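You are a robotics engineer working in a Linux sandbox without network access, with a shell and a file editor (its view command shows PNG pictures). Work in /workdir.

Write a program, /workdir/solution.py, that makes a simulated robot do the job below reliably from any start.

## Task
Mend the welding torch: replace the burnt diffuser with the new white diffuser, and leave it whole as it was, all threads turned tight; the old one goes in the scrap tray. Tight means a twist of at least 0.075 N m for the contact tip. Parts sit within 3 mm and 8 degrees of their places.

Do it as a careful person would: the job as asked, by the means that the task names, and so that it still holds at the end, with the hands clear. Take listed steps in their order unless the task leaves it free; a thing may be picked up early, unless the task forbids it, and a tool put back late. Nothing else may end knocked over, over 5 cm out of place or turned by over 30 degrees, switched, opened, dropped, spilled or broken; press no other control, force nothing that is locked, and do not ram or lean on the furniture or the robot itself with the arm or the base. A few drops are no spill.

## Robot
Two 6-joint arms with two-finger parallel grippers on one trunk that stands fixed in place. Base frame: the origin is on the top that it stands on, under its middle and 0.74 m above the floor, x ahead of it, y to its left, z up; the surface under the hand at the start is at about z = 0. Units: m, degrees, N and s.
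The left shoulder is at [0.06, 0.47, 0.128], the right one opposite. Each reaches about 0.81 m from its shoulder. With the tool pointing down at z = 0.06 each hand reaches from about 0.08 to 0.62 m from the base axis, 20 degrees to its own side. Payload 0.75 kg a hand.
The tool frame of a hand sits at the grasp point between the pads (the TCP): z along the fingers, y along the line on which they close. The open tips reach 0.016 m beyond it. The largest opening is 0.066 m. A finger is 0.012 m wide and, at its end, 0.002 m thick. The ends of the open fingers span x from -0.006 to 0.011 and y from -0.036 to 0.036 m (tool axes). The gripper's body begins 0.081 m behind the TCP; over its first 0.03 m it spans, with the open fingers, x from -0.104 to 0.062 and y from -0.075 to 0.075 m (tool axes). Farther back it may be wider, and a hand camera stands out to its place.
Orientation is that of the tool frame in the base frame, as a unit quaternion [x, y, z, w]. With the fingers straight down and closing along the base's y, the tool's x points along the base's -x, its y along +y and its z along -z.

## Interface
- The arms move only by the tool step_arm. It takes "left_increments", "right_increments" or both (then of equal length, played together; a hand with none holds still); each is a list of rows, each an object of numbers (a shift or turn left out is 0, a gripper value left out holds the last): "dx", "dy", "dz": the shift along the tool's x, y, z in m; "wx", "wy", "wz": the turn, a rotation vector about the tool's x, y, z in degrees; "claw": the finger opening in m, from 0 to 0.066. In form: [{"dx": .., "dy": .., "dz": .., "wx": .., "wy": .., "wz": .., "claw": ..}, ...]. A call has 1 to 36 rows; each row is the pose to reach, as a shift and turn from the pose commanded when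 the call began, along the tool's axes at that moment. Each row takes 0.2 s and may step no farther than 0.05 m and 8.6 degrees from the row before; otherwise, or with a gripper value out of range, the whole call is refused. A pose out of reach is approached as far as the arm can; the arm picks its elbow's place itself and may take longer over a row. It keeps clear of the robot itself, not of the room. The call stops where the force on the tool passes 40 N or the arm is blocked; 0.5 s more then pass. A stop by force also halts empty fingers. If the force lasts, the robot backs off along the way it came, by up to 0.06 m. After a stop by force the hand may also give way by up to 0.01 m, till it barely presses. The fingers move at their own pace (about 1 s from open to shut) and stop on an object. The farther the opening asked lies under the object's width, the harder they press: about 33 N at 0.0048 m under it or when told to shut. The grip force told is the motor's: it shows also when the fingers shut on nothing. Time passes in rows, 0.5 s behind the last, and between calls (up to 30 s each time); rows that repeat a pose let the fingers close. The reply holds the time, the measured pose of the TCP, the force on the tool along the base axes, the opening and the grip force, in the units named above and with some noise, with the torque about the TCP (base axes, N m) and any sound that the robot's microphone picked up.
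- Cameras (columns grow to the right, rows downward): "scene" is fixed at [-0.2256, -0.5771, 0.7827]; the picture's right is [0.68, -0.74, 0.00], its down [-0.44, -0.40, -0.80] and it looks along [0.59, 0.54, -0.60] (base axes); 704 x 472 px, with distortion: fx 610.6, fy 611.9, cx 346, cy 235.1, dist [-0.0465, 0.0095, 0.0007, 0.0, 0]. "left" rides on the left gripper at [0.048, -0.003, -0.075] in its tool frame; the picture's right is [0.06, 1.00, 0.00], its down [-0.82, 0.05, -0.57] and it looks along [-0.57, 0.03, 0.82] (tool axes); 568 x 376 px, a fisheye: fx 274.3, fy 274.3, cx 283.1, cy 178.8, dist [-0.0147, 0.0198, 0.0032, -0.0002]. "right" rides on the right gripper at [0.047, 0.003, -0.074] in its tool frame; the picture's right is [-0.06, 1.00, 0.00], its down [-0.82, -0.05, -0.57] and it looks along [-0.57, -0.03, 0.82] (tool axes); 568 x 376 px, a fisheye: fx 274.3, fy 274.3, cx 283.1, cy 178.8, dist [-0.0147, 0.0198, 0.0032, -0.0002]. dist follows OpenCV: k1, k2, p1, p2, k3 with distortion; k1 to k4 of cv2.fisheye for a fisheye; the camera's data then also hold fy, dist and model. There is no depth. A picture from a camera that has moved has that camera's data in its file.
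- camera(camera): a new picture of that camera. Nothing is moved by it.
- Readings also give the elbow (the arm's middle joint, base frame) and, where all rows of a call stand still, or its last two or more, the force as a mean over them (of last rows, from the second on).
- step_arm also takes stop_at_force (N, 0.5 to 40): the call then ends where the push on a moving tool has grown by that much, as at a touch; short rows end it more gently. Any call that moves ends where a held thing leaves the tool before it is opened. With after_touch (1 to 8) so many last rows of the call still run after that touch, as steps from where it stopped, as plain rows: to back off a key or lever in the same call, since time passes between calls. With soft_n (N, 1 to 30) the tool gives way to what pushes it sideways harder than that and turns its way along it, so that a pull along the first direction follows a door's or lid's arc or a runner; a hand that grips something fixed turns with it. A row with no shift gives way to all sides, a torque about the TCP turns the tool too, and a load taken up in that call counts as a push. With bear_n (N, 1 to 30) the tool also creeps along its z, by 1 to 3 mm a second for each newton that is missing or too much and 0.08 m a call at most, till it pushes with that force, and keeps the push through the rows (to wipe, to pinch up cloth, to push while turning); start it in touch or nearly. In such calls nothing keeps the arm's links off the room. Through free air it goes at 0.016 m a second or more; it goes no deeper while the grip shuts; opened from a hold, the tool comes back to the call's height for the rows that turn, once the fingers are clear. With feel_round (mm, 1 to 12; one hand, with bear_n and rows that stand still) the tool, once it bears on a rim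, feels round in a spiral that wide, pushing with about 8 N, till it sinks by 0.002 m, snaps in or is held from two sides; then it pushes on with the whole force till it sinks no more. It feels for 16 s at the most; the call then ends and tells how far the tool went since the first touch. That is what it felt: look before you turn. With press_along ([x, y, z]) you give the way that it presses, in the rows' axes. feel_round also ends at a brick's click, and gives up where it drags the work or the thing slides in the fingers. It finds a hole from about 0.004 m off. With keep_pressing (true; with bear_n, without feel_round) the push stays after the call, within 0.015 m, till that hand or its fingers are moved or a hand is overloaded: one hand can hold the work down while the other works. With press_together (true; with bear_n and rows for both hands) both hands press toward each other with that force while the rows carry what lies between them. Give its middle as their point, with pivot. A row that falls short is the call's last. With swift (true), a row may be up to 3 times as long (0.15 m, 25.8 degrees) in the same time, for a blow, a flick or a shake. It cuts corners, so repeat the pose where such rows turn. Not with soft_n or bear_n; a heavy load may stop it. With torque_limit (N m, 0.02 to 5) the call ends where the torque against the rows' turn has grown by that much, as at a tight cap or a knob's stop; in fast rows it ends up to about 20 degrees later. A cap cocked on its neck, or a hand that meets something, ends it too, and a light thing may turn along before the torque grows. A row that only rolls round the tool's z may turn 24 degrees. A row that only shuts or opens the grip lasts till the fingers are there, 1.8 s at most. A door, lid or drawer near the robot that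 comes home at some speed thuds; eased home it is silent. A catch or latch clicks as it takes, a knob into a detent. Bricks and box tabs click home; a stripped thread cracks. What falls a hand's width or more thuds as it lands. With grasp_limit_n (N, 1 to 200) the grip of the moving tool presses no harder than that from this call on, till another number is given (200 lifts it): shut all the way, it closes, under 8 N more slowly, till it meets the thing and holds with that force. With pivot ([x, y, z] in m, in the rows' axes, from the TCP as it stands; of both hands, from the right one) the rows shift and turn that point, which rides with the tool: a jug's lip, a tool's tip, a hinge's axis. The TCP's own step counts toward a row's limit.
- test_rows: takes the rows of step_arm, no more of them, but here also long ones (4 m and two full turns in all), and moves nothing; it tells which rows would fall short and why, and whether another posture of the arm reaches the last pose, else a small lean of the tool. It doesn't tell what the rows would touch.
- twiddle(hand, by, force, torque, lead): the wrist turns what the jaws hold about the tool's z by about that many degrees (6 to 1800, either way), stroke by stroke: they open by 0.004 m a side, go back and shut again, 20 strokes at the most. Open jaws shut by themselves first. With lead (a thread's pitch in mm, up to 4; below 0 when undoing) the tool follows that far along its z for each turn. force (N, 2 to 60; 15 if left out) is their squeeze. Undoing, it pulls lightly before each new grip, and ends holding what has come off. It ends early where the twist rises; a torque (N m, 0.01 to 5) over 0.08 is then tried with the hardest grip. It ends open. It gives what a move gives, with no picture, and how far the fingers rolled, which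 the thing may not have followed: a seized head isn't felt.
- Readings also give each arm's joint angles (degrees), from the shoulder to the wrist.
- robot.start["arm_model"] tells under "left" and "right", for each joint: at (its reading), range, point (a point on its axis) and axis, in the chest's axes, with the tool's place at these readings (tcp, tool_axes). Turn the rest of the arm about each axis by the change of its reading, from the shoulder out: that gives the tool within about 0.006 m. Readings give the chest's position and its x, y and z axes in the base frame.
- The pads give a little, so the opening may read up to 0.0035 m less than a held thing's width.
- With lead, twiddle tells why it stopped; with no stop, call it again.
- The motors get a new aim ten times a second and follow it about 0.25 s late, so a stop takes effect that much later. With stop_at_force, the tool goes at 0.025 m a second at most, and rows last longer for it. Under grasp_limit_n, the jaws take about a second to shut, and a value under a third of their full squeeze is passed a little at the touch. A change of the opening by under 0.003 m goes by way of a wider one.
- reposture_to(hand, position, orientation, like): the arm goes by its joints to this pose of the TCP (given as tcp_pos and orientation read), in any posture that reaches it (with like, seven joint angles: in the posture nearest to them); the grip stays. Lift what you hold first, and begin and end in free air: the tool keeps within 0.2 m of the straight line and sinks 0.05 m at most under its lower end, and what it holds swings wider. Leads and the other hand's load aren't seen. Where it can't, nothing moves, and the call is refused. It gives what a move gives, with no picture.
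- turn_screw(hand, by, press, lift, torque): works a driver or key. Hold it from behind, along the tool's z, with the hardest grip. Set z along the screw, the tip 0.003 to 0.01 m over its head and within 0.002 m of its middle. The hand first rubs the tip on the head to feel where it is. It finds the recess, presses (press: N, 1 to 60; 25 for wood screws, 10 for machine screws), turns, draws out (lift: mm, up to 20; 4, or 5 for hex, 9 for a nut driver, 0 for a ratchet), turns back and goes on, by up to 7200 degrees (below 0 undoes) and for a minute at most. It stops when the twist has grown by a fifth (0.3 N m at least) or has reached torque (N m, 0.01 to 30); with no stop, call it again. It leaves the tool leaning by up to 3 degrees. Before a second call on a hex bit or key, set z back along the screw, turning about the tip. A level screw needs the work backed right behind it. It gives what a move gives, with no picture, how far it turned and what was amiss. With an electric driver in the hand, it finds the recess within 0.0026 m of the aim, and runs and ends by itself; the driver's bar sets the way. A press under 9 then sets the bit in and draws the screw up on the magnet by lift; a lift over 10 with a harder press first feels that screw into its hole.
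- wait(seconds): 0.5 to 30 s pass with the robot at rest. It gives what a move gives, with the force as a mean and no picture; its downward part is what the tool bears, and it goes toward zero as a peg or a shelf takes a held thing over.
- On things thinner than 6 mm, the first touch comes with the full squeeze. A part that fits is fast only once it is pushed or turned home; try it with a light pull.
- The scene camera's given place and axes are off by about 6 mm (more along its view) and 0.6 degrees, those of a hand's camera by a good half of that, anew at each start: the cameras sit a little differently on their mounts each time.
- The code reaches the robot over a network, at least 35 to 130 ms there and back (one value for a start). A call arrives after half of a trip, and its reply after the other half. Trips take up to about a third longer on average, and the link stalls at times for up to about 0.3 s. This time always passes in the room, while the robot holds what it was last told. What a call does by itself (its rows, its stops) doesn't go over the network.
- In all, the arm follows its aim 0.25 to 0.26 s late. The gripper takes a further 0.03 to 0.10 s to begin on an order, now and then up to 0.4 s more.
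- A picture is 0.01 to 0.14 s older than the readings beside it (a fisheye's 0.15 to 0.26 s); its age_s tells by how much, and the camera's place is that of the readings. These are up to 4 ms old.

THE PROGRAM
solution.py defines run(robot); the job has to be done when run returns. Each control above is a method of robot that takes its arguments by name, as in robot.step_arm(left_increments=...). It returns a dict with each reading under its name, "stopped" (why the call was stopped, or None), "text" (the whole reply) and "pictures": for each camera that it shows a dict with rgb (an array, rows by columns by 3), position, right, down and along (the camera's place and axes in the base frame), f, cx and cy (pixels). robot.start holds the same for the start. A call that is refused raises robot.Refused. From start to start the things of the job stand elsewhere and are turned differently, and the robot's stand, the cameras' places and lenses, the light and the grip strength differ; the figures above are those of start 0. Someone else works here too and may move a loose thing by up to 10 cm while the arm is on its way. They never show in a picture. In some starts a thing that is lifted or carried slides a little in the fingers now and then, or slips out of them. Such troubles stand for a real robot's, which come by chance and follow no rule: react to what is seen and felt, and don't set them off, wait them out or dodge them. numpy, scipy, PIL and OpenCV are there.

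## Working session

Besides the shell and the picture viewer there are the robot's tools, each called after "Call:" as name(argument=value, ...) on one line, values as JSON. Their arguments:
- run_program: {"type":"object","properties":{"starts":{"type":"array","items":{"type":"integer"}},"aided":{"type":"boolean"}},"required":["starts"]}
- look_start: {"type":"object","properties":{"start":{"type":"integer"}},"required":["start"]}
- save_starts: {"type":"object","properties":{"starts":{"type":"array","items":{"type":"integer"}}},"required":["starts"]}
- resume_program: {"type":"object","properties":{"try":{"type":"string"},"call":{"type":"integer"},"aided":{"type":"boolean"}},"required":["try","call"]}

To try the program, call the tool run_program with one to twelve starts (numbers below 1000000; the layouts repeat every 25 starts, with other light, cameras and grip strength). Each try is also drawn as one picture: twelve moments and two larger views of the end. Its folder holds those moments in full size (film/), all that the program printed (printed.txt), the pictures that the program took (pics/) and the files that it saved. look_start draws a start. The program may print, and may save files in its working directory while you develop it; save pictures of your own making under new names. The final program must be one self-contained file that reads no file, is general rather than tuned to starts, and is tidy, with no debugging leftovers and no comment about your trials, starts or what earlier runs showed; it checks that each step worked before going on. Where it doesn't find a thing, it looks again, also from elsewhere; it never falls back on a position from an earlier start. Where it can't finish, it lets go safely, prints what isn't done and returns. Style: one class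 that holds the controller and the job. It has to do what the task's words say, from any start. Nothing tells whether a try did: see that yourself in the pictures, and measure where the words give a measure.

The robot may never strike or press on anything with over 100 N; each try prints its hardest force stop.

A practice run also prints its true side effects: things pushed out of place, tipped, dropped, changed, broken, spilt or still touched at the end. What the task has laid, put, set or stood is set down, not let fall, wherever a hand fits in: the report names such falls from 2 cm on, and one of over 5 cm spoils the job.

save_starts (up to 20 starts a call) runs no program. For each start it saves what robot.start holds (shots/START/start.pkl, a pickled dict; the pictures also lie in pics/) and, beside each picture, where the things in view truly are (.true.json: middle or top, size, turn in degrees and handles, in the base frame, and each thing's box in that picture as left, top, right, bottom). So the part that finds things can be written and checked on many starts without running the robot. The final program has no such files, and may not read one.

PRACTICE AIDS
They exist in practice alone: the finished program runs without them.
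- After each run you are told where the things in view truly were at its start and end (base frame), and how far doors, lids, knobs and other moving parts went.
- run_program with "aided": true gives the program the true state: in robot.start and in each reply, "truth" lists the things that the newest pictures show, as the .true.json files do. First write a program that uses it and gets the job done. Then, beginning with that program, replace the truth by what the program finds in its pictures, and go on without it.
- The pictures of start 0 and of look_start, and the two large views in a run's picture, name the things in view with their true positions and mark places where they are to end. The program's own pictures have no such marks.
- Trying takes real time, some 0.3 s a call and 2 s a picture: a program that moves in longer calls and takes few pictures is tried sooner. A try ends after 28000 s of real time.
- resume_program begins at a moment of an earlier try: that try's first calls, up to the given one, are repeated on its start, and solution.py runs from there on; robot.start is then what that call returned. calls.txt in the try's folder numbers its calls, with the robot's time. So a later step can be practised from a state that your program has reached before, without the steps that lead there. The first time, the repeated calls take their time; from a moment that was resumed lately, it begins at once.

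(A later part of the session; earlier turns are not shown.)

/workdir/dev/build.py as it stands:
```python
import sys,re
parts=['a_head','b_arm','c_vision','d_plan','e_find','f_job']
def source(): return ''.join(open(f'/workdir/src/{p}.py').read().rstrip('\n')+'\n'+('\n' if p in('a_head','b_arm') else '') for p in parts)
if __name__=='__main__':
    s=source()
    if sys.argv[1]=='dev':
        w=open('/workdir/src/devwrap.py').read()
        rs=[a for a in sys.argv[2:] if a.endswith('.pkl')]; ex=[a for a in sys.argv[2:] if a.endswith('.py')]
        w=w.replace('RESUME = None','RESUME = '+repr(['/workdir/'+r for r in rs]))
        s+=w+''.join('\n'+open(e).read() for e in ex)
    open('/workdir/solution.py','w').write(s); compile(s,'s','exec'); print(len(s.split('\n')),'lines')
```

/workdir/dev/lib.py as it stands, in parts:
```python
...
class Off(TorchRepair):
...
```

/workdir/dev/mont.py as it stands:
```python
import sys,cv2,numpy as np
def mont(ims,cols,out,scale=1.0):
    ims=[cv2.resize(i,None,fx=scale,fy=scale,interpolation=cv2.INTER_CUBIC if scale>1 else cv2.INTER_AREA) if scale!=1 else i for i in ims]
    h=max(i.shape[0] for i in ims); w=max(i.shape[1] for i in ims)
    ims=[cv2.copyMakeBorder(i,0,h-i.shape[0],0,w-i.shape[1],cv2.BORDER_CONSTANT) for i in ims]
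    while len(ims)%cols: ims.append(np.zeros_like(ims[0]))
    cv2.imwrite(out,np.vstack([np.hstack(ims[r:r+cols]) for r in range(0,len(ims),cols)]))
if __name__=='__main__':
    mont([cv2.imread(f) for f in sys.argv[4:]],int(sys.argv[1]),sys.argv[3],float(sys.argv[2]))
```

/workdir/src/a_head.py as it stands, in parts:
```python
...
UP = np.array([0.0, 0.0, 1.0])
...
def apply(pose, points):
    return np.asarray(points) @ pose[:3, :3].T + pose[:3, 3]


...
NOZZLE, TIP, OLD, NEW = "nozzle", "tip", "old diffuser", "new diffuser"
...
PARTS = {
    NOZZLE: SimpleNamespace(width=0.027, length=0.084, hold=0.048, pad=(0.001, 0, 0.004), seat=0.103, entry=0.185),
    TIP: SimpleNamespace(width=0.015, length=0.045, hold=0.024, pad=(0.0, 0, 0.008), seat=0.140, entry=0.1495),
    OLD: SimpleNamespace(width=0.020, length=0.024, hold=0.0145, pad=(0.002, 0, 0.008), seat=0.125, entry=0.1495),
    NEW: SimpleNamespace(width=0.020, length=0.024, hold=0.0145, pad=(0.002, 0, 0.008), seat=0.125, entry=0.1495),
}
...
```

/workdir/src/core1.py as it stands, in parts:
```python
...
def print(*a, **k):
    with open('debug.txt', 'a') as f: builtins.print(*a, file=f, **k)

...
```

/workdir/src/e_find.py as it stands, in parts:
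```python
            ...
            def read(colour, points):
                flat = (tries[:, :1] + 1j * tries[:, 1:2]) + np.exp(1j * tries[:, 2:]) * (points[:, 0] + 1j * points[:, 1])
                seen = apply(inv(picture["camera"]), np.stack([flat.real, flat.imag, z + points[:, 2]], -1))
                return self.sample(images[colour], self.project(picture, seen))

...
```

```bash
cd /workdir && grep -v "settle\|feed\|travel" runs/013_start7/debug.txt | cut -c1-170 | head -50; echo; grep -v "settle\|feed\|travel" runs/013_start13/debug.txt | cut -c1-170 | head -40
```

```text
[0 0s] calibrate left 83 84 [-0.37  0.01 -0.23] [0.9 0.4 0.3]
[0 0s] calibrate right 83 84 [-0.21  0.01  0.05] [-1.4 -0.2  2.8]
[7 12s] LOOK 0 left False tcp [250.9  97.5 333.8] err [0. 0. 0. 0. 0. 0.]
[7 12s]       TRUE new diffuser [23. 80. 12.] tilt 0 yaw 94.0 | mine-true None
[7 12s]       TRUE tip [  0.   0. 163.] tilt 0 yaw -90.0 | mine-true None
[7 12s]       TRUE nozzle [  0.   0. 145.] tilt 0 yaw -90.0 | mine-true None
[7 12s] search base [(0.46, [257.0, 4.0]), (0.37, [239.0, -72.0]), (0.37, [239.0, -72.0]), (0.36, [240.0, -70.0]), (0.36, [252.0, -72.0])]
[7 12s] refine left 288 320 [-1.79 -1.71  2.58] [ 5.1 -4.  -0.5]
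[7 12s] refine left 283 315 [-0.    0.01  0.01] [-0.2  0.   0. ]
[10 16s] refine left 400 429 [-0.03  0.15  0.05] [-0.1 -0.7  0. ]
[10 16s] LOOK 1 left True tcp [-34.6  38.4 275.1] err [ 2.9  0.   0.1 -1.9 -0.6 -1.1]
[10 16s] search leaflet [(0.82, [124.0, -82.0]), (0.57, [141.0, 71.0]), (0.57, [142.0, 143.0]), (0.74, [131.0, -92.0]), (0.38, [165.0, 280.0])]
[10 16s] spotted leaflet 0.82 [123.6 -82.4   0. ] [0. 0. 1.]
[10 16s] search tray [(0.52, [-51.0, -243.0]), (0.52, [-51.0, -243.0]), (0.55, [-49.0, -257.0]), (0.52, [-38.0, -278.0]), (0.52, [-58.0, -232.0])]
[10 16s] locate tray 65 68 [-0.  -0.   1.3] [-1.9 17.1  0. ]
[10 16s] locate tray 28 49 [-0.  -0.   1.1] [-11.3   7.   -0. ]
[10 16s] spotted tray 0.89 [ -50.5 -240.2    0. ] [-0.  0.  1.]
[10 16s] search new diffuser [(0.6, [27.0, 81.0]), (0.46, [-76.0, 251.0]), (0.43, [-77.0, 120.0]), (0.4, [-77.0, 198.0]), (0.47, [-77.0, 239.0])]
[10 16s] locate new diffuser 43 48 [-0. -0. -0.] [-3.5 -0.8 -0. ]
[10 16s] locate new diffuser 23 47 [-0. -0. -0.] [-2.2 -0.  -0. ]
[10 16s] locate new diffuser 20 46 [ 0. -0.  0.] [2.4 0.4 0. ]
[10 16s] locate new diffuser 14 44 [ 0.  0. -0.] [-0.4  2.   0. ]
[10 16s] search new diffuser [(0.5, [-79.0, 230.0]), (0.57, [35.0, 92.0]), (0.47, [-75.0, 274.0]), (0.4, [-62.0, 265.0]), (0.36, [-65.0, 140.0])]
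[10 16s] locate new diffuser 12 40 [ 0.  -0.   7.3] [-0.9 -0.5 -0. ]
[10 16s] locate new diffuser 18 43 [ 0.  -0.  -0.5] [-1.2 -3.7 -0. ]
[10 16s] locate new diffuser 20 44 [ 0.  -0.  -1.7] [ 0.7 -2.5 -0. ]
[10 16s] locate new diffuser 19 39 [-0.   0.  11.5] [-0.8  2.   0. ]
[10 16s] spotted new diffuser 0.81 [23.2 80.2 -0. ] [-0.  0.  1.]
[13 25s] refine left 319 328 [-0.54 -0.03 -0.26] [ 0.9 -2.8 -1.5]
[13 25s] LOOK 2 left True tcp [ 16.1  83.9 272. ] err [ 2.9  0.4 -0.7 -1.7 -0.  -0.8]
[17 37s] refine right 302 307 [-1.9  -0.61  1.91] [ 11.1 -11.3  -4.6]
[17 37s] LOOK 3 right True tcp [-56.4   3.9 311. ] err [ 1.3  0.1 -0.1  1.3 -0.9 -0.7]
[17 37s] search base [(0.49, [-4.0, -3.0]), (0.33, [4.0, -70.0]), (0.34, [16.0, -70.0]), (0.49, [-4.0, -4.0]), (0.27, [-21.0, -4.0])]
[17 37s] refine right 38 313 [-0.01 -0.05 -0.01] [0.1 0.  0.3]
[20 45s] refine right 300 303 [-0.32  0.21  0.04] [ 1.1 -3.1 -2. ]
[20 45s] LOOK 4 right True tcp [ 44.8 -11.7 319.7] err [ 1.8  0.5 -0.6  1.  -0.8 -0.2]
[20 45s] search base [(0.48, [8.0, -2.0]), (0.27, [-87.0, -67.0]), (0.26, [15.0, -69.0]), (0.32, [-68.0, 23.0]), (0.25, [-15.0, -62.0])]
[20 45s] refine right 70 321 [-0.01  0.05  0.01] [-0.2 -0.   0.1]
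[23 52s] refine right 276 301 [ 0.12 -0.07  0.06] [ 0.5 -3.   0.3]
[23 52s] LOOK 5 right True tcp [-170.3  -16.5  306.9] err [ 2.1  0.7 -0.3  0.8 -1.1 -0.1]
[23 52s] search base [(0.49, [5.0, 0.0]), (0.31, [-1.0, -73.0]), (0.33, [-237.0, 248.0]), (0.32, [49.0, 6.0]), (0.31, [-2.0, -74.0])]
[23 52s] refine right 100 292 [-0.02  0.01  0.03] [-0.1  0.   0.1]
[26 60s] refine right 236 255 [0.16 0.02 0.05] [ 0.4 -0.4 -1.1]
[26 60s] LOOK 6 right True tcp [-73.  -24.4 318.1] err [ 2.2  0.7 -0.4  0.9 -1.1 -0.1]
[26 60s] search base [(0.39, [5.0, -6.0]), (0.29, [-72.0, 4.0]), (0.24, [-12.0, -73.0]), (0.26, [-251.0, 367.0]), (0.19, [-154.0, 385.0])]
[26 60s] refine right 34 243 [ 0.01 -0.   -0.  ] [0. 0. 0.]
[29 68s] refine right 46 47 [ 0.17 -0.02  0.07] [ 0.5 -1.1 -0.6]
[29 68s] LOOK 7 right True tcp [ 40.1 -29.8 273. ] err [ 2.1  0.6 -0.3  0.8 -1.  -0.2]
[29 68s] search base [(0.15, [3.0, -62.0]), (0.15, [-9.0, -105.0]), (0.16, [-44.0, -85.0]), (0.12, [13.0, 366.0]), (0.13, [-16.0, -25.0])]
[32 75s] refine right 243 260 [ 0.1  -0.12  0.11] [ 0.4 -1.2 -2.5]

[0 0s] calibrate left 83 84 [-0.03  0.    0.25] [-4.4 -2.8  0.5]
[0 0s] calibrate right 84 84 [-0.24 -0.03  0.1 ] [ 3.7  2.8 -0.5]
[7 12s] LOOK 0 left False tcp [250.6  94.5 333.2] err [0. 0. 0. 0. 0. 0.]
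[7 12s]       TRUE new diffuser [89. 47. 12.] tilt 0 yaw -129.0 | mine-true None
[7 12s]       TRUE tip [  0.   0. 163.] tilt 0 yaw -90.0 | mine-true None
[7 12s]       TRUE nozzle [  0.   0. 145.] tilt 0 yaw -90.0 | mine-true None
[7 12s] search base [(0.49, [252.0, -9.0]), (0.37, [247.0, -87.0]), (0.38, [248.0, -87.0]), (0.37, [246.0, -86.0]), (0.27, [227.0, -49.0])]
[7 12s] refine left 277 301 [-2.52 -0.43  3.22] [-6.8 -7.2 -3.7]
[7 12s] refine left 278 302 [0.01 0.01 0.03] [-0.2 -0.1  0.1]
[10 15s] refine left 410 430 [-0.04  0.08  0.11] [-0.7 -0.2  0.5]
[10 15s] LOOK 1 left True tcp [-32.9  35.3 274. ] err [ 2.4  0.2 -0.5 -3.4  0.8 -2.1]
[10 15s] search leaflet [(0.74, [151.0, 99.0]), (0.74, [154.0, 13.0]), (0.64, [148.0, -108.0]), (0.74, [143.0, 129.0]), (0.46, [166.0, 333.0])]
[10 15s] spotted leaflet 0.74 [150.5  99.4   0. ] [0. 0. 1.]
[10 15s] search tray [(0.49, [-46.0, -250.0]), (0.51, [-48.0, -247.0]), (0.51, [-49.0, -257.0]), (0.51, [-48.0, -256.0]), (0.43, [-42.0, -227.0])]
[10 15s] locate tray 67 70 [0.  0.  1.9] [  3.5 -16.4   0. ]
[10 15s] locate tray 29 50 [-0.   0.   1.7] [12.2 -5.9 -0. ]
[10 15s] spotted tray 0.89 [ -50.6 -239.9    0. ] [-0.  0.  1.]
[10 15s] search new diffuser [(0.52, [92.0, 47.0]), (0.36, [-76.0, 200.0]), (0.35, [-75.0, 243.0]), (0.35, [-77.0, 258.0]), (0.25, [83.0, 188.0])]
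[10 15s] locate new diffuser 48 50 [-0. -0. -0.] [-3.  -0.5 -0. ]
[10 15s] locate new diffuser 20 46 [ 0. -0. -0.] [-3.2 -1.4 -0. ]
[10 15s] locate new diffuser 24 49 [ 0. -0. -0.] [-2.3  0.9  0. ]
[10 15s] locate new diffuser 19 47 [-0. -0. -0.] [0.7 0.8 0. ]
[10 15s] search new diffuser [(0.55, [99.0, 59.0]), (0.24, [87.0, 202.0]), (0.3, [-75.0, 147.0]), (0.25, [-68.0, 152.0]), (0.28, [-76.0, 262.0])]
[10 15s] locate new diffuser 14 39 [-0.  0. -2.] [ 0.8 -1.9  0. ]
[10 15s] locate new diffuser 22 41 [0.  0.  6.3] [-2.7  1.7  0. ]
[10 15s] locate new diffuser 21 45 [ 0.  -0.  -2.9] [ 3.  -3.7 -0. ]
[10 15s] locate new diffuser 9 39 [0.  0.  6.3] [1.1 0.4 0. ]
[10 15s] spotted new diffuser 0.87 [89.4 46.7 -0. ] [-0.  0.  1.]
[13 23s] refine left 334 338 [-0.11  0.34  0.08] [-1.1 -2.1 -0.8]
[13 23s] LOOK 2 left True tcp [ 18.7  85.7 272.1] err [ 2.3  0.3 -0.6 -3.3  0.7 -2.1]
[17 35s] refine right 254 304 [-0.65 -2.95  0.68] [-13.4  -6.7  -9.9]
[17 35s] LOOK 3 right True tcp [-57.7  -7.6 307.9] err [ 1.5 -0.1  0.3  0.5  1.5 -0.8]
[17 35s] search base [(0.49, [-5.0, -4.0]), (0.37, [0.0, -71.0]), (0.37, [4.0, -69.0]), (0.26, [54.0, 21.0]), (0.26, [-22.0, -7.0])]
[17 35s] refine right 45 310 [-0.01 -0.01  0.01] [-0.1  0.1  0.1]
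[20 42s] refine right 303 313 [-1.61 -0.45  0.53] [ -2.  -12.3  -3.2]
[20 42s] LOOK 4 right True tcp [ 39.6 -46.5 293.4] err [-0.5  1.1 -0.9  0.4  2.1 -3.2]
[20 42s] search base [(0.48, [-1.0, -6.0]), (0.33, [-36.0, -0.0]), (0.32, [4.0, -58.0]), (0.31, [-99.0, 390.0]), (0.31, [-101.0, 390.0])]
[20 42s] refine right 130 313 [0.04 0.01 0.08] [-0.   0.   0.2]
[23 50s] refine right 291 313 [ 0.41  0.04 -0.34] [ 5.1 -0.2  0.8]
[23 50s] LOOK 5 right True tcp [-159.2    2.7  313.8] err [ 1.   1.2 -1.2 -0.5  2.3 -1.4]
```

```bash
cd /workdir && grep -n "MARK\|trouble" runs/013_start9/debug.txt | cut -c1-120; awk '/MARK new/{f=1} /trouble/{if(f){print;exit}} f' runs/013_start9/debug.txt | tail -42 | cut -c1-150
```

```text
49:[23 45s] MARK surveyed call 23 cpu 5
50:[23 45s] MARK nozzle call 23 cpu 6
109:[76 101s] MARK unscrew call 76 cpu 10
161:[156 196s] MARK old call 156 cpu 11
199:[188 233s] MARK new call 188 cpu 13
265:[231 276s] trouble the new diffuser doesn't go home
293:[255 298s] MARK new call 255 cpu 18
359:[301 338s] MARK screw call 301 cpu 20
465:[388 413s] trouble the tip doesn't go on
471:[394 419s] MARK screw call 394 cpu 22
589:[494 496s] trouble the tip doesn't go on
595:[500 501s] MARK screw call 500 cpu 25
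658:[552 541s] MARK inserted call 552 cpu 26
707:[617 618s] MARK nearly call 617 cpu 26
710:[619 621s] MARK tight call 619 cpu 26
[197 247s]    settle [ 0.46 -0.41 -1.03] [0.86 1.39 1.48]
[198 248s]    settle [ 0.13 -0.4  -0.61] [0.06 0.62 2.29]
[199 249s]    settle [-0.09 -0.06 -0.64] [-1.24 -0.62 -0.01]
[200 249s]    settle [ 0.08 -0.44 -0.98] [ 0.36 -0.58  0.17]
[201 251s] grip new diffuser 0.0185
[202 251s]    feed [10.   7.4 32.6  0. ] [1.1 0.7] [-5.1, -15.2, -0.6]
[203 252s]    feed [10.   8.1 24.5  0. ] [-0.1  0.9] [-5.4, -15.2, -1.3]
[204 253s]    feed [10.   9.3 15.2  0. ] [-1.2  0.6] [-5.1, -14.7, -2.6]
[205 254s]    feed [10.  11.6  3.6  0. ] [ 0.8 -0.8] [-5.5, -14.2, -2.1]
[206 254s]    feed [3.6 3.3 0.3 0. ] [-0.3  0.2] [-5.8, -15.0, -2.0]
[206 254s] travel right 0 2 0.85 [-61.  14.  86.   0.  47.   1.]
[209 259s] locate new diffuser 45 58 [ 0.1 -1.2 -0. ] [ 0.8 -0.  -1.6]
[209 259s] refine right 262 304 [ 0.32 -0.02  0.01] [-6.1  0.4  1.6]
[209 259s] LOOK 15 right True tcp [  5.1  -3.8 185.1] err [ 0.4  1.  -1.3 -2.8  0.6  3.1]
[209 259s]       TRUE new diffuser [  6.  -2. 175.] tilt 0 yaw -117.0 | mine-true (array([-0.4, -1. ,  1.6]), 1.0)
[209 259s]       TRUE tip [-77. 493. 254.] tilt 2 yaw 87.0 | mine-true (array([8.2, 1.6, 1.3]), 1.4)
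[209 259s]    settle [-0.8   0.6   0.11] [-5.73  2.85 -1.11]
[210 260s]    settle [-0.85  0.34 -0.3 ] [-0.83  0.28  0.74]
[211 260s]    feed [8.3 7.7 0.6 0. ] [0.6 0.2] [-0.2, -0.3, 2.2]
[213 262s] locate new diffuser 47 63 [-0.1 -0.   0. ] [ 0.4 -0.2 -0.4]
[213 262s] refine right 249 289 [0.02 0.02 0.01] [-0.  -0.3  0.1]
[213 262s] LOOK 16 right True tcp [ -1.   -0.9 174.7] err [ 0.4  1.  -1.3 -2.8  0.6  3.1]
[213 262s]       TRUE new diffuser [  0.   1. 165.] tilt 1 yaw -117.0 | mine-true (array([-0.7, -1.8,  1.4]), 0.1)
[213 262s]    settle [0.08 0.02 0.16] [ 0.69  0.85 -0.93]
[214 263s]    settle [ 0.32  0.02 -0.03] [0.71 0.87 1.1 ]
[215 263s]    settle [ 0.01  0.19 -0.04] [ 0.13 -0.49  0.91]
[216 264s]    settle [-0.11 -0.03  0.4 ] [ 0.1  -0.53  1.  ]
[217 265s]    settle [-0.09 -0.05  0.4 ] [ 0.11 -0.51  1.3 ]
[218 266s]    settle [-0.06  0.28  0.05] [-0.44 -0.77  1.31]
[219 266s]    settle [ 0.47  0.09 -0.01] [-0.02  0.51 -0.07]
[221 268s]    feed [ 2.5 -0.2 13.5  2.8] [-0.3 -0.4] [-0.9, -3.2, 1.0]
[222 269s]    feed [2.5 3.6 9.9 0. ] [-0.1  0.4] [-2.7, -5.9, -0.4]
[223 270s]    feed [2.5 0.2 9.6 2.2] [-0.2  0. ] [-1.4, -1.0, 6.4]
[224 270s]    feed [2.5 1.4 8.3 2.6] [-0.5 -1.3] [-0.7, 0.5, 12.4]
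[225 272s]    feed [2.5 0.5 7.8 4.4] [-0.8 -1.5] [0.4, 1.1, 9.9]
[226 272s]    feed [2.5 3.5 4.3 1.6] [0.  0.4] [2.7, 6.6, 5.3]
[227 273s]    feed [2.5 2.9 1.3 0. ] [-0.3  0.5] [2.2, 4.5, 4.8]
[228 274s]    feed [1.3 0.5 0.8 0.6] [-0.3  0.4] [0.1, -1.2, 6.3]
[229 275s]    feed [ 5.   0.8 19.6  3.8] [0.1 0.2] [-2.9, -6.0, 14.5]
[230 275s]    feed [ 5.   0.2 19.4  8.6] [0.1 0.2] [-3.9, -8.0, 16.4]
[231 276s]    feed [ 5.   0.6 18.8 12.7] [0.  0.5] [-4.0, -7.9, 18.8]
[231 276s] trouble the new diffuser doesn't go home
```

```bash
cd /workdir && awk '/MARK screw/{f=1} /MARK inserted/{exit} f' runs/013_start13/debug.txt | head -60 | cut -c1-150
```

```text
[256 324s] MARK screw call 256 cpu 23
[256 324s] travel left 0 0 0.76 [-12. -33. 114.   3.  99.  -7.]
[257 329s] travel right 0 0 0.85 [-68.  34.  41.   1. 103. 112.]
[260 335s] locate tip 30 35 [-0.2  0.6  0. ] [-0.8 -0.  -0.2]
[260 335s] refine right 364 377 [0.05 0.   0.08] [ 0.5 -0.7 -1.2]
[260 335s] LOOK 25 right True tcp [ -2.6  -2.1 217.8] err [ 1.7  0.7 -0.5 -0.9  2.3 -0.9]
[260 335s]       TRUE tip [ -2.  -2. 208.] tilt 1 yaw 149.0 | mine-true (array([ 0.3, -0.2,  1.3]), 0.7)
[260 335s]    settle [0.45 0.53 0.39] [1.48 2.35 3.62]
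[261 336s]    settle [-0.14  0.12 -0.54] [ 0.87 -0.3  -1.62]
[262 337s]    feed [10.  14.1 23.4  0. ] [1.9 3.5] [-0.3, 1.1, 2.3]
[263 338s]    feed [10.  19.6  3.8  0. ] [0.2 1.9] [5.6, 12.8, 3.0]
[264 338s]    feed [ 3.8  4.8 -1.   0. ] [-0.4  1. ] [6.5, 14.2, 3.4]
[266 340s] locate tip 26 39 [-0.1  4.8  0. ] [ 1.9  0.  -0.4]
[266 340s] refine right 379 393 [-0.08 -0.    0.01] [-0.1 -0.6 -0.2]
[266 340s] LOOK 26 right True tcp [ -0.1  -0.8 184.4] err [ 1.7  0.7 -0.5 -1.   2.3 -0.9]
[266 340s]       TRUE tip [  0.  -1. 175.] tilt 1 yaw 149.0 | mine-true (array([2.7, 0.1, 1.4]), 4.8)
[266 340s]    settle [ 0.74  4.76 -0.01] [-4.58  1.23 -0.44]
[267 341s]    settle [-1.05  0.69 -0.21] [ 0.44 -0.   -0.24]
[268 341s]    settle [-0.96  0.06  0.43] [0.59 1.17 0.8 ]
[269 342s]    settle [-0.23 -0.28 -0.  ] [ 0.24  0.92 -0.57]
[270 343s]    settle [-0.19 -0.29 -0.01] [-0.77 -0.94  0.56]
[271 344s]    settle [ 0.14 -0.39 -0.04] [-0.51  0.62 -0.79]
[272 345s]    settle [ 0.23 -0.56 -0.12] [-0.41 -0.85  0.3 ]
[274 346s]    feed [2.5 1.1 7.5 0.9] [-0.7 -0.2] [1.6, 1.7, 2.1]
[275 347s]    feed [2.5 0.5 7.  2.6] [-0.3 -0.7] [0.8, -1.0, 2.0]
[276 348s]    feed [ 2.5 -0.   7.   5.1] [ 0.  -0.6] [6.4, 11.1, 10.2]
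[277 348s]    feed [4.1 0.1 4.  3.9] [ 0.2 -0.2] [5.7, 13.7, 6.6]
[278 349s]    feed [4.  0.1 3.9 7.8] [-0.1  0.3] [5.8, 13.2, 4.3]
[279 350s]    feed [3.9 2.7 1.2 7.6] [0.1 0.6] [-1.5, -3.8, -4.9]
[280 351s]    feed [ 1.2  4.  -2.9  2.7] [-0.6 -0.1] [0.4, -0.5, -2.6]
[282 352s] locate tip 26 41 [-0.1  1.4  0. ] [ 0.7  0.1 -0.3]
[282 352s] refine right 339 354 [-0.04  0.02  0.  ] [ 0.  -0.2 -0.1]
[282 352s] LOOK 27 right True tcp [ -1.4  -0.5 188.4] err [ 1.7  0.7 -0.5 -1.   2.4 -0.8]
[282 352s]       TRUE tip [ -2.   0. 179.] tilt 5 yaw 149.0 | mine-true (array([ 3.5, -0.5,  1.4]), 1.7)
[282 352s]    settle [-0.83  1.48  0.27] [-2.08  0.17 -4.46]
[283 353s]    settle [ 0.16  0.63 -0.07] [-0.25  0.9  -0.77]
[284 354s]    settle [ 0.12  0.66 -0.06] [-0.96 -0.1   0.03]
[285 354s]    settle [ 0.08  0.66 -0.07] [-0.87 -0.33 -0.05]
[286 355s]    settle [-0.15  0.02 -0.16] [ 1.67 -1.33 -0.17]
[287 356s]    settle [ 0.51  0.37 -0.13] [0.28 1.29 0.07]
[288 357s]    settle [ 0.48  0.38 -0.15] [-0.32  0.36 -0.11]
[290 358s]    feed [2.5 0.3 9.9 2. ] [ 0. -1.] [-0.1, 1.6, 2.9]
[291 359s]    feed [2.5 2.6 7.3 0.6] [ 0.1 -0.6] [3.5, 8.3, 14.6]
[292 360s]    feed [2.5 0.  7.3 3.1] [ 0.  -0.7] [-0.2, 2.1, 9.3]
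[293 360s]    feed [2.5 0.  7.3 5.6] [ 0.  -0.7] [4.6, 9.3, 17.9]
[294 361s]    feed [3.8 2.8 1.  0. ] [-0.2  0.7] [-4.9, -9.3, -3.3]
[296 362s] locate tip 26 41 [0.1 0.3 0. ] [ 0.3 -0.  -0.2]
[296 362s] refine right 324 339 [-0.02  0.01  0.02] [ 0.2  0.  -0.2]
[296 362s] LOOK 28 right True tcp [ -2.4  -0.4 184.2] err [ 1.7  0.7 -0.5 -1.   2.4 -0.9]
[296 362s]       TRUE tip [ -4.   0. 175.] tilt 6 yaw 149.0 | mine-true (array([ 4.7, -0.6,  1.4]), 0.8)
[296 362s]    settle [0.38 0.74 0.3 ] [ 0.52  0.75 -0.39]
[297 363s]    settle [0.07 0.3  0.33] [ 0.73  0.17 -0.96]
[298 364s]    settle [-0.06 -0.32 -0.22] [-0.5  -0.69  1.12]
[299 365s]    settle [ 0.15 -0.28  0.19] [-1.14  0.03 -0.4 ]
[300 366s]    settle [ 0.28 -0.54  0.01] [-0.21  0.68 -1.63]
[301 366s]    settle [ 0.3  -0.57 -0.08] [-0.49 -0.25 -0.6 ]
[302 367s]    settle [ 0.36 -0.72 -0.31] [ 0.08 -0.08  0.87]
[303 368s]    feed [2.5 1.8 7.5 0. ] [0.3 0.3] [1.0, 4.2, 8.0]
[304 369s]    feed [ 2.5 -0.1  7.6  2.7] [ 0.1 -0. ] [5.0, 8.6, 11.0]
[305 369s]    feed [2.5 0.  7.5 5.1] [ 0.1 -0.1] [3.9, 8.0, 9.6]
```

```bash
cd /workdir && cat > dev/bias.py <<'E'
exec(open('dev/lib.py').read())
import glob,sys
np.set_printoptions(precision=1,suppress=True,linewidth=200,formatter={'float':lambda x:'%5.1f'%x})
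T={NOZZLE:"gas nozzle",TIP:"contact tip",OLD:"burnt diffuser",NEW:"white diffuser"}
for f in sorted(sum([glob.glob('runs/%s_start*/log.pkl'%r) for r in sys.argv[1:]],[])):
    for i,e in enumerate(pickle.load(open(f,'rb'))):
        v=Off.__new__(Off); v.now=e['now']; v.__dict__.update(pickle.loads(e['after'])); b=pickle.loads(e['before'])
        k=e['hand']=='right'; a=v.arms[k]
        if not a.part or e['origin'] is None: continue
        t=[x for x in e['truth'] if x['name']==T[a.part]]
        if not t: continue
        pose=v.pose(a); c=np.array(t[0]['centre'])-e['origin']; mid=UP*PARTS[a.part].length/2
        d=lambda g: pose[:3,:3].T@(apply(pose@g,mid)-c)*1e3
        tl=lambda g: np.degrees(np.arccos(np.clip((pose@g)[2,2],-1,1)))
        print(f.split('/')[1][:11].ljust(11),'%2d'%i,e['hand'][0],a.part[:3],'lean %3.0f'%np.degrees(np.arccos(-pose[2,2])),'torch' if norm(c[:2])<.01 else '     ','before',d(b['arms'][k].grasp),'after',d(a.grasp),'tilt %.1f %.1f true %d'%(tl(b['arms'][k].grasp),tl(a.grasp),t[0]['tilt']))
E
python3 dev/bias.py 011 013 | awk '{k=$1$4; n[k]++; if(n[k]<=4) print}' | cut -c1-130 | head -70
```

```text
Traceback (most recent call last):
  File "/workdir/dev/bias.py", line 12, in <module>
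    pose=v.pose(a); c=np.array(t[0]['centre'])-e['origin']; mid=UP*PARTS[a.part].length/2
  File "<string>", line 265, in pose
  File "<string>", line 249, in joints
AttributeError: 'types.SimpleNamespace' object has no attribute 'signs'
```

```bash
cd /workdir && python3 dev/bias.py 013 | awk '{k=$1$4; n[k]++; if(n[k]<=4) print}' | cut -c4-130 | head -70
```

```text
_start12  8 l new lean   1       before [ -1.5   2.7  -0.6] after [ -1.7   2.8   0.8] tilt 0.1 1.4 true 0
_start12 11 l noz lean   1       before [ -0.2  -0.5 -20.9] after [ -0.2  -0.5 -20.9] tilt 0.8 0.8 true 1
_start12 12 l noz lean   0       before [ -1.0  -0.8 -38.3] after [ -1.0  -0.8 -38.3] tilt 0.3 0.3 true 1
_start12 13 l noz lean   0       before [ -0.9  -1.1 -40.7] after [ -0.9  -1.1 -40.7] tilt 0.2 0.2 true 2
_start12 14 l noz lean   1       before [ -1.1  -1.8 -39.8] after [ -1.1  -1.8 -39.8] tilt 0.2 0.2 true 2
_start13 16 r noz lean  14       before [  0.4   1.0  -0.6] after [  0.1   1.0   0.0] tilt 1.0 0.7 true 1
_start13 21 l old lean  43       before [  0.5  -0.3   0.8] after [  0.5  -0.3  -0.8] tilt 0.2 0.2 true 0
_start13 23 l new lean   0 torch before [ -1.1   0.3   0.3] after [ -1.3   0.5   1.0] tilt 1.1 0.6 true 1
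_start13 24 l new lean   1 torch before [ -1.5  -0.2   1.7] after [ -1.5  -0.2   1.8] tilt 0.7 0.9 true 1
_start13 25 r tip lean   1 torch before [  1.1   0.2  -1.1] after [  0.3   0.2  -1.3] tilt 0.3 0.7 true 1
_start13 26 r tip lean   1 torch before [  0.7  -0.1  -1.0] after [  2.7  -0.1  -1.4] tilt 0.5 4.8 true 1
_start13 27 r tip lean   5 torch before [  2.7   0.3  -1.4] after [  3.4   0.4  -1.8] tilt 1.0 1.7 true 5
_start13 28 r tip lean   6 torch before [  4.2   0.5  -1.7] after [  4.5   0.5  -1.9] tilt 0.6 0.8 true 6
_start3   8 l noz lean  16       before [  0.4  -1.1  -1.2] after [  0.8  -1.1  -0.5] tilt 0.3 0.5 true 0
_start3  13 r old lean  26       before [  1.0  -1.2   0.2] after [  0.9  -1.3  -0.2] tilt 0.1 2.1 true 0
_start3  15 r new lean  33 torch before [  0.4  -0.4   0.8] after [  0.7  -0.5   0.4] tilt 0.3 0.4 true 0
_start3  16 r new lean  33 torch before [  0.7   0.1   0.2] after [  0.7   0.1   0.1] tilt 0.4 0.7 true 0
_start3  17 l tip lean   1 torch before [  1.2  -0.4  -0.9] after [  0.1  -0.4  -1.4] tilt 0.3 0.9 true 1
_start3  18 l tip lean   1 torch before [  1.1   0.2  -1.1] after [  1.1   0.2  -1.1] tilt 0.1 0.1 true 1
_start9   8 l noz lean  15       before [  0.9  -1.7  -1.3] after [  1.1  -1.7  -1.1] tilt 0.3 0.7 true 1
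_start9  13 r old lean   1       before [  1.7  11.9  -0.5] after [  5.0  11.7  -0.9] tilt 0.1 2.4 true 2
_start9  15 r new lean  32 torch before [ -0.7  -0.1  -0.3] after [  0.0  -0.1  -1.9] tilt 0.2 1.0 true 0
_start9  16 r new lean  31 torch before [  0.6  -0.1  -1.8] after [  0.9  -0.3  -2.2] tilt 0.2 0.1 true 1
_start9  17 r new lean  31       before [ -1.8  -1.0   2.6] after [ -2.3  -0.9   2.7] tilt 0.5 8.4 true 10
_start9  18 r new lean  39       before [ -0.4   1.1  -0.5] after [ -0.1   1.1  -0.7] tilt 0.7 0.9 true 2
_start9  22 l tip lean   4 torch before [  1.1  -0.1  -0.9] after [  1.0  -0.1  -1.9] tilt 3.3 3.1 true 3
_start9  23 l tip lean   1 torch before [  1.2   0.0  -1.7] after [  4.1  -0.1  -3.0] tilt 0.8 4.6 true 1
_start9  24 l tip lean   4 torch before [  4.2  -0.4  -3.3] after [  4.2  -0.4  -3.3] tilt 0.5 0.5 true 4
_start9  25 l tip lean   4 torch before [  4.3  -0.4  -3.8] after [  4.3  -0.4  -3.8] tilt 0.4 0.4 true 5
```

```bash
cd /workdir; wc -l src/*.py dev/*.py
```

```text
   203 src/a_head.py
   265 src/b_arm.py
   211 src/c_vision.py
   201 src/core0.py
    70 src/core1.py
   108 src/d_plan.py
   100 src/devwrap.py
   179 src/e_find.py
   244 src/f_job.py
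     4 src/z_tail.py
    29 dev/ba0.py
    50 dev/base.py
    15 dev/bias.py
    11 dev/build.py
    33 dev/cam.py
    20 dev/e1.py
    21 dev/e10.py
    20 dev/e11.py
    34 dev/e12.py
    35 dev/e13.py
    23 dev/e14.py
    17 dev/e2.py
    19 dev/e3.py
    30 dev/e4.py
    19 dev/e5.py
    38 dev/e6.py
    11 dev/e7.py
    67 dev/e8.py
    30 dev/e9.py
    47 dev/fingerba.py
    98 dev/fit0.py
    26 dev/fr.py
    17 dev/fr2.py
    28 dev/kfit.py
    25 dev/kin.py
    26 dev/lib.py
    92 dev/mock.py
     9 dev/mont.py
    14 dev/side.py
    30 dev/t1.py
  2519 total
```

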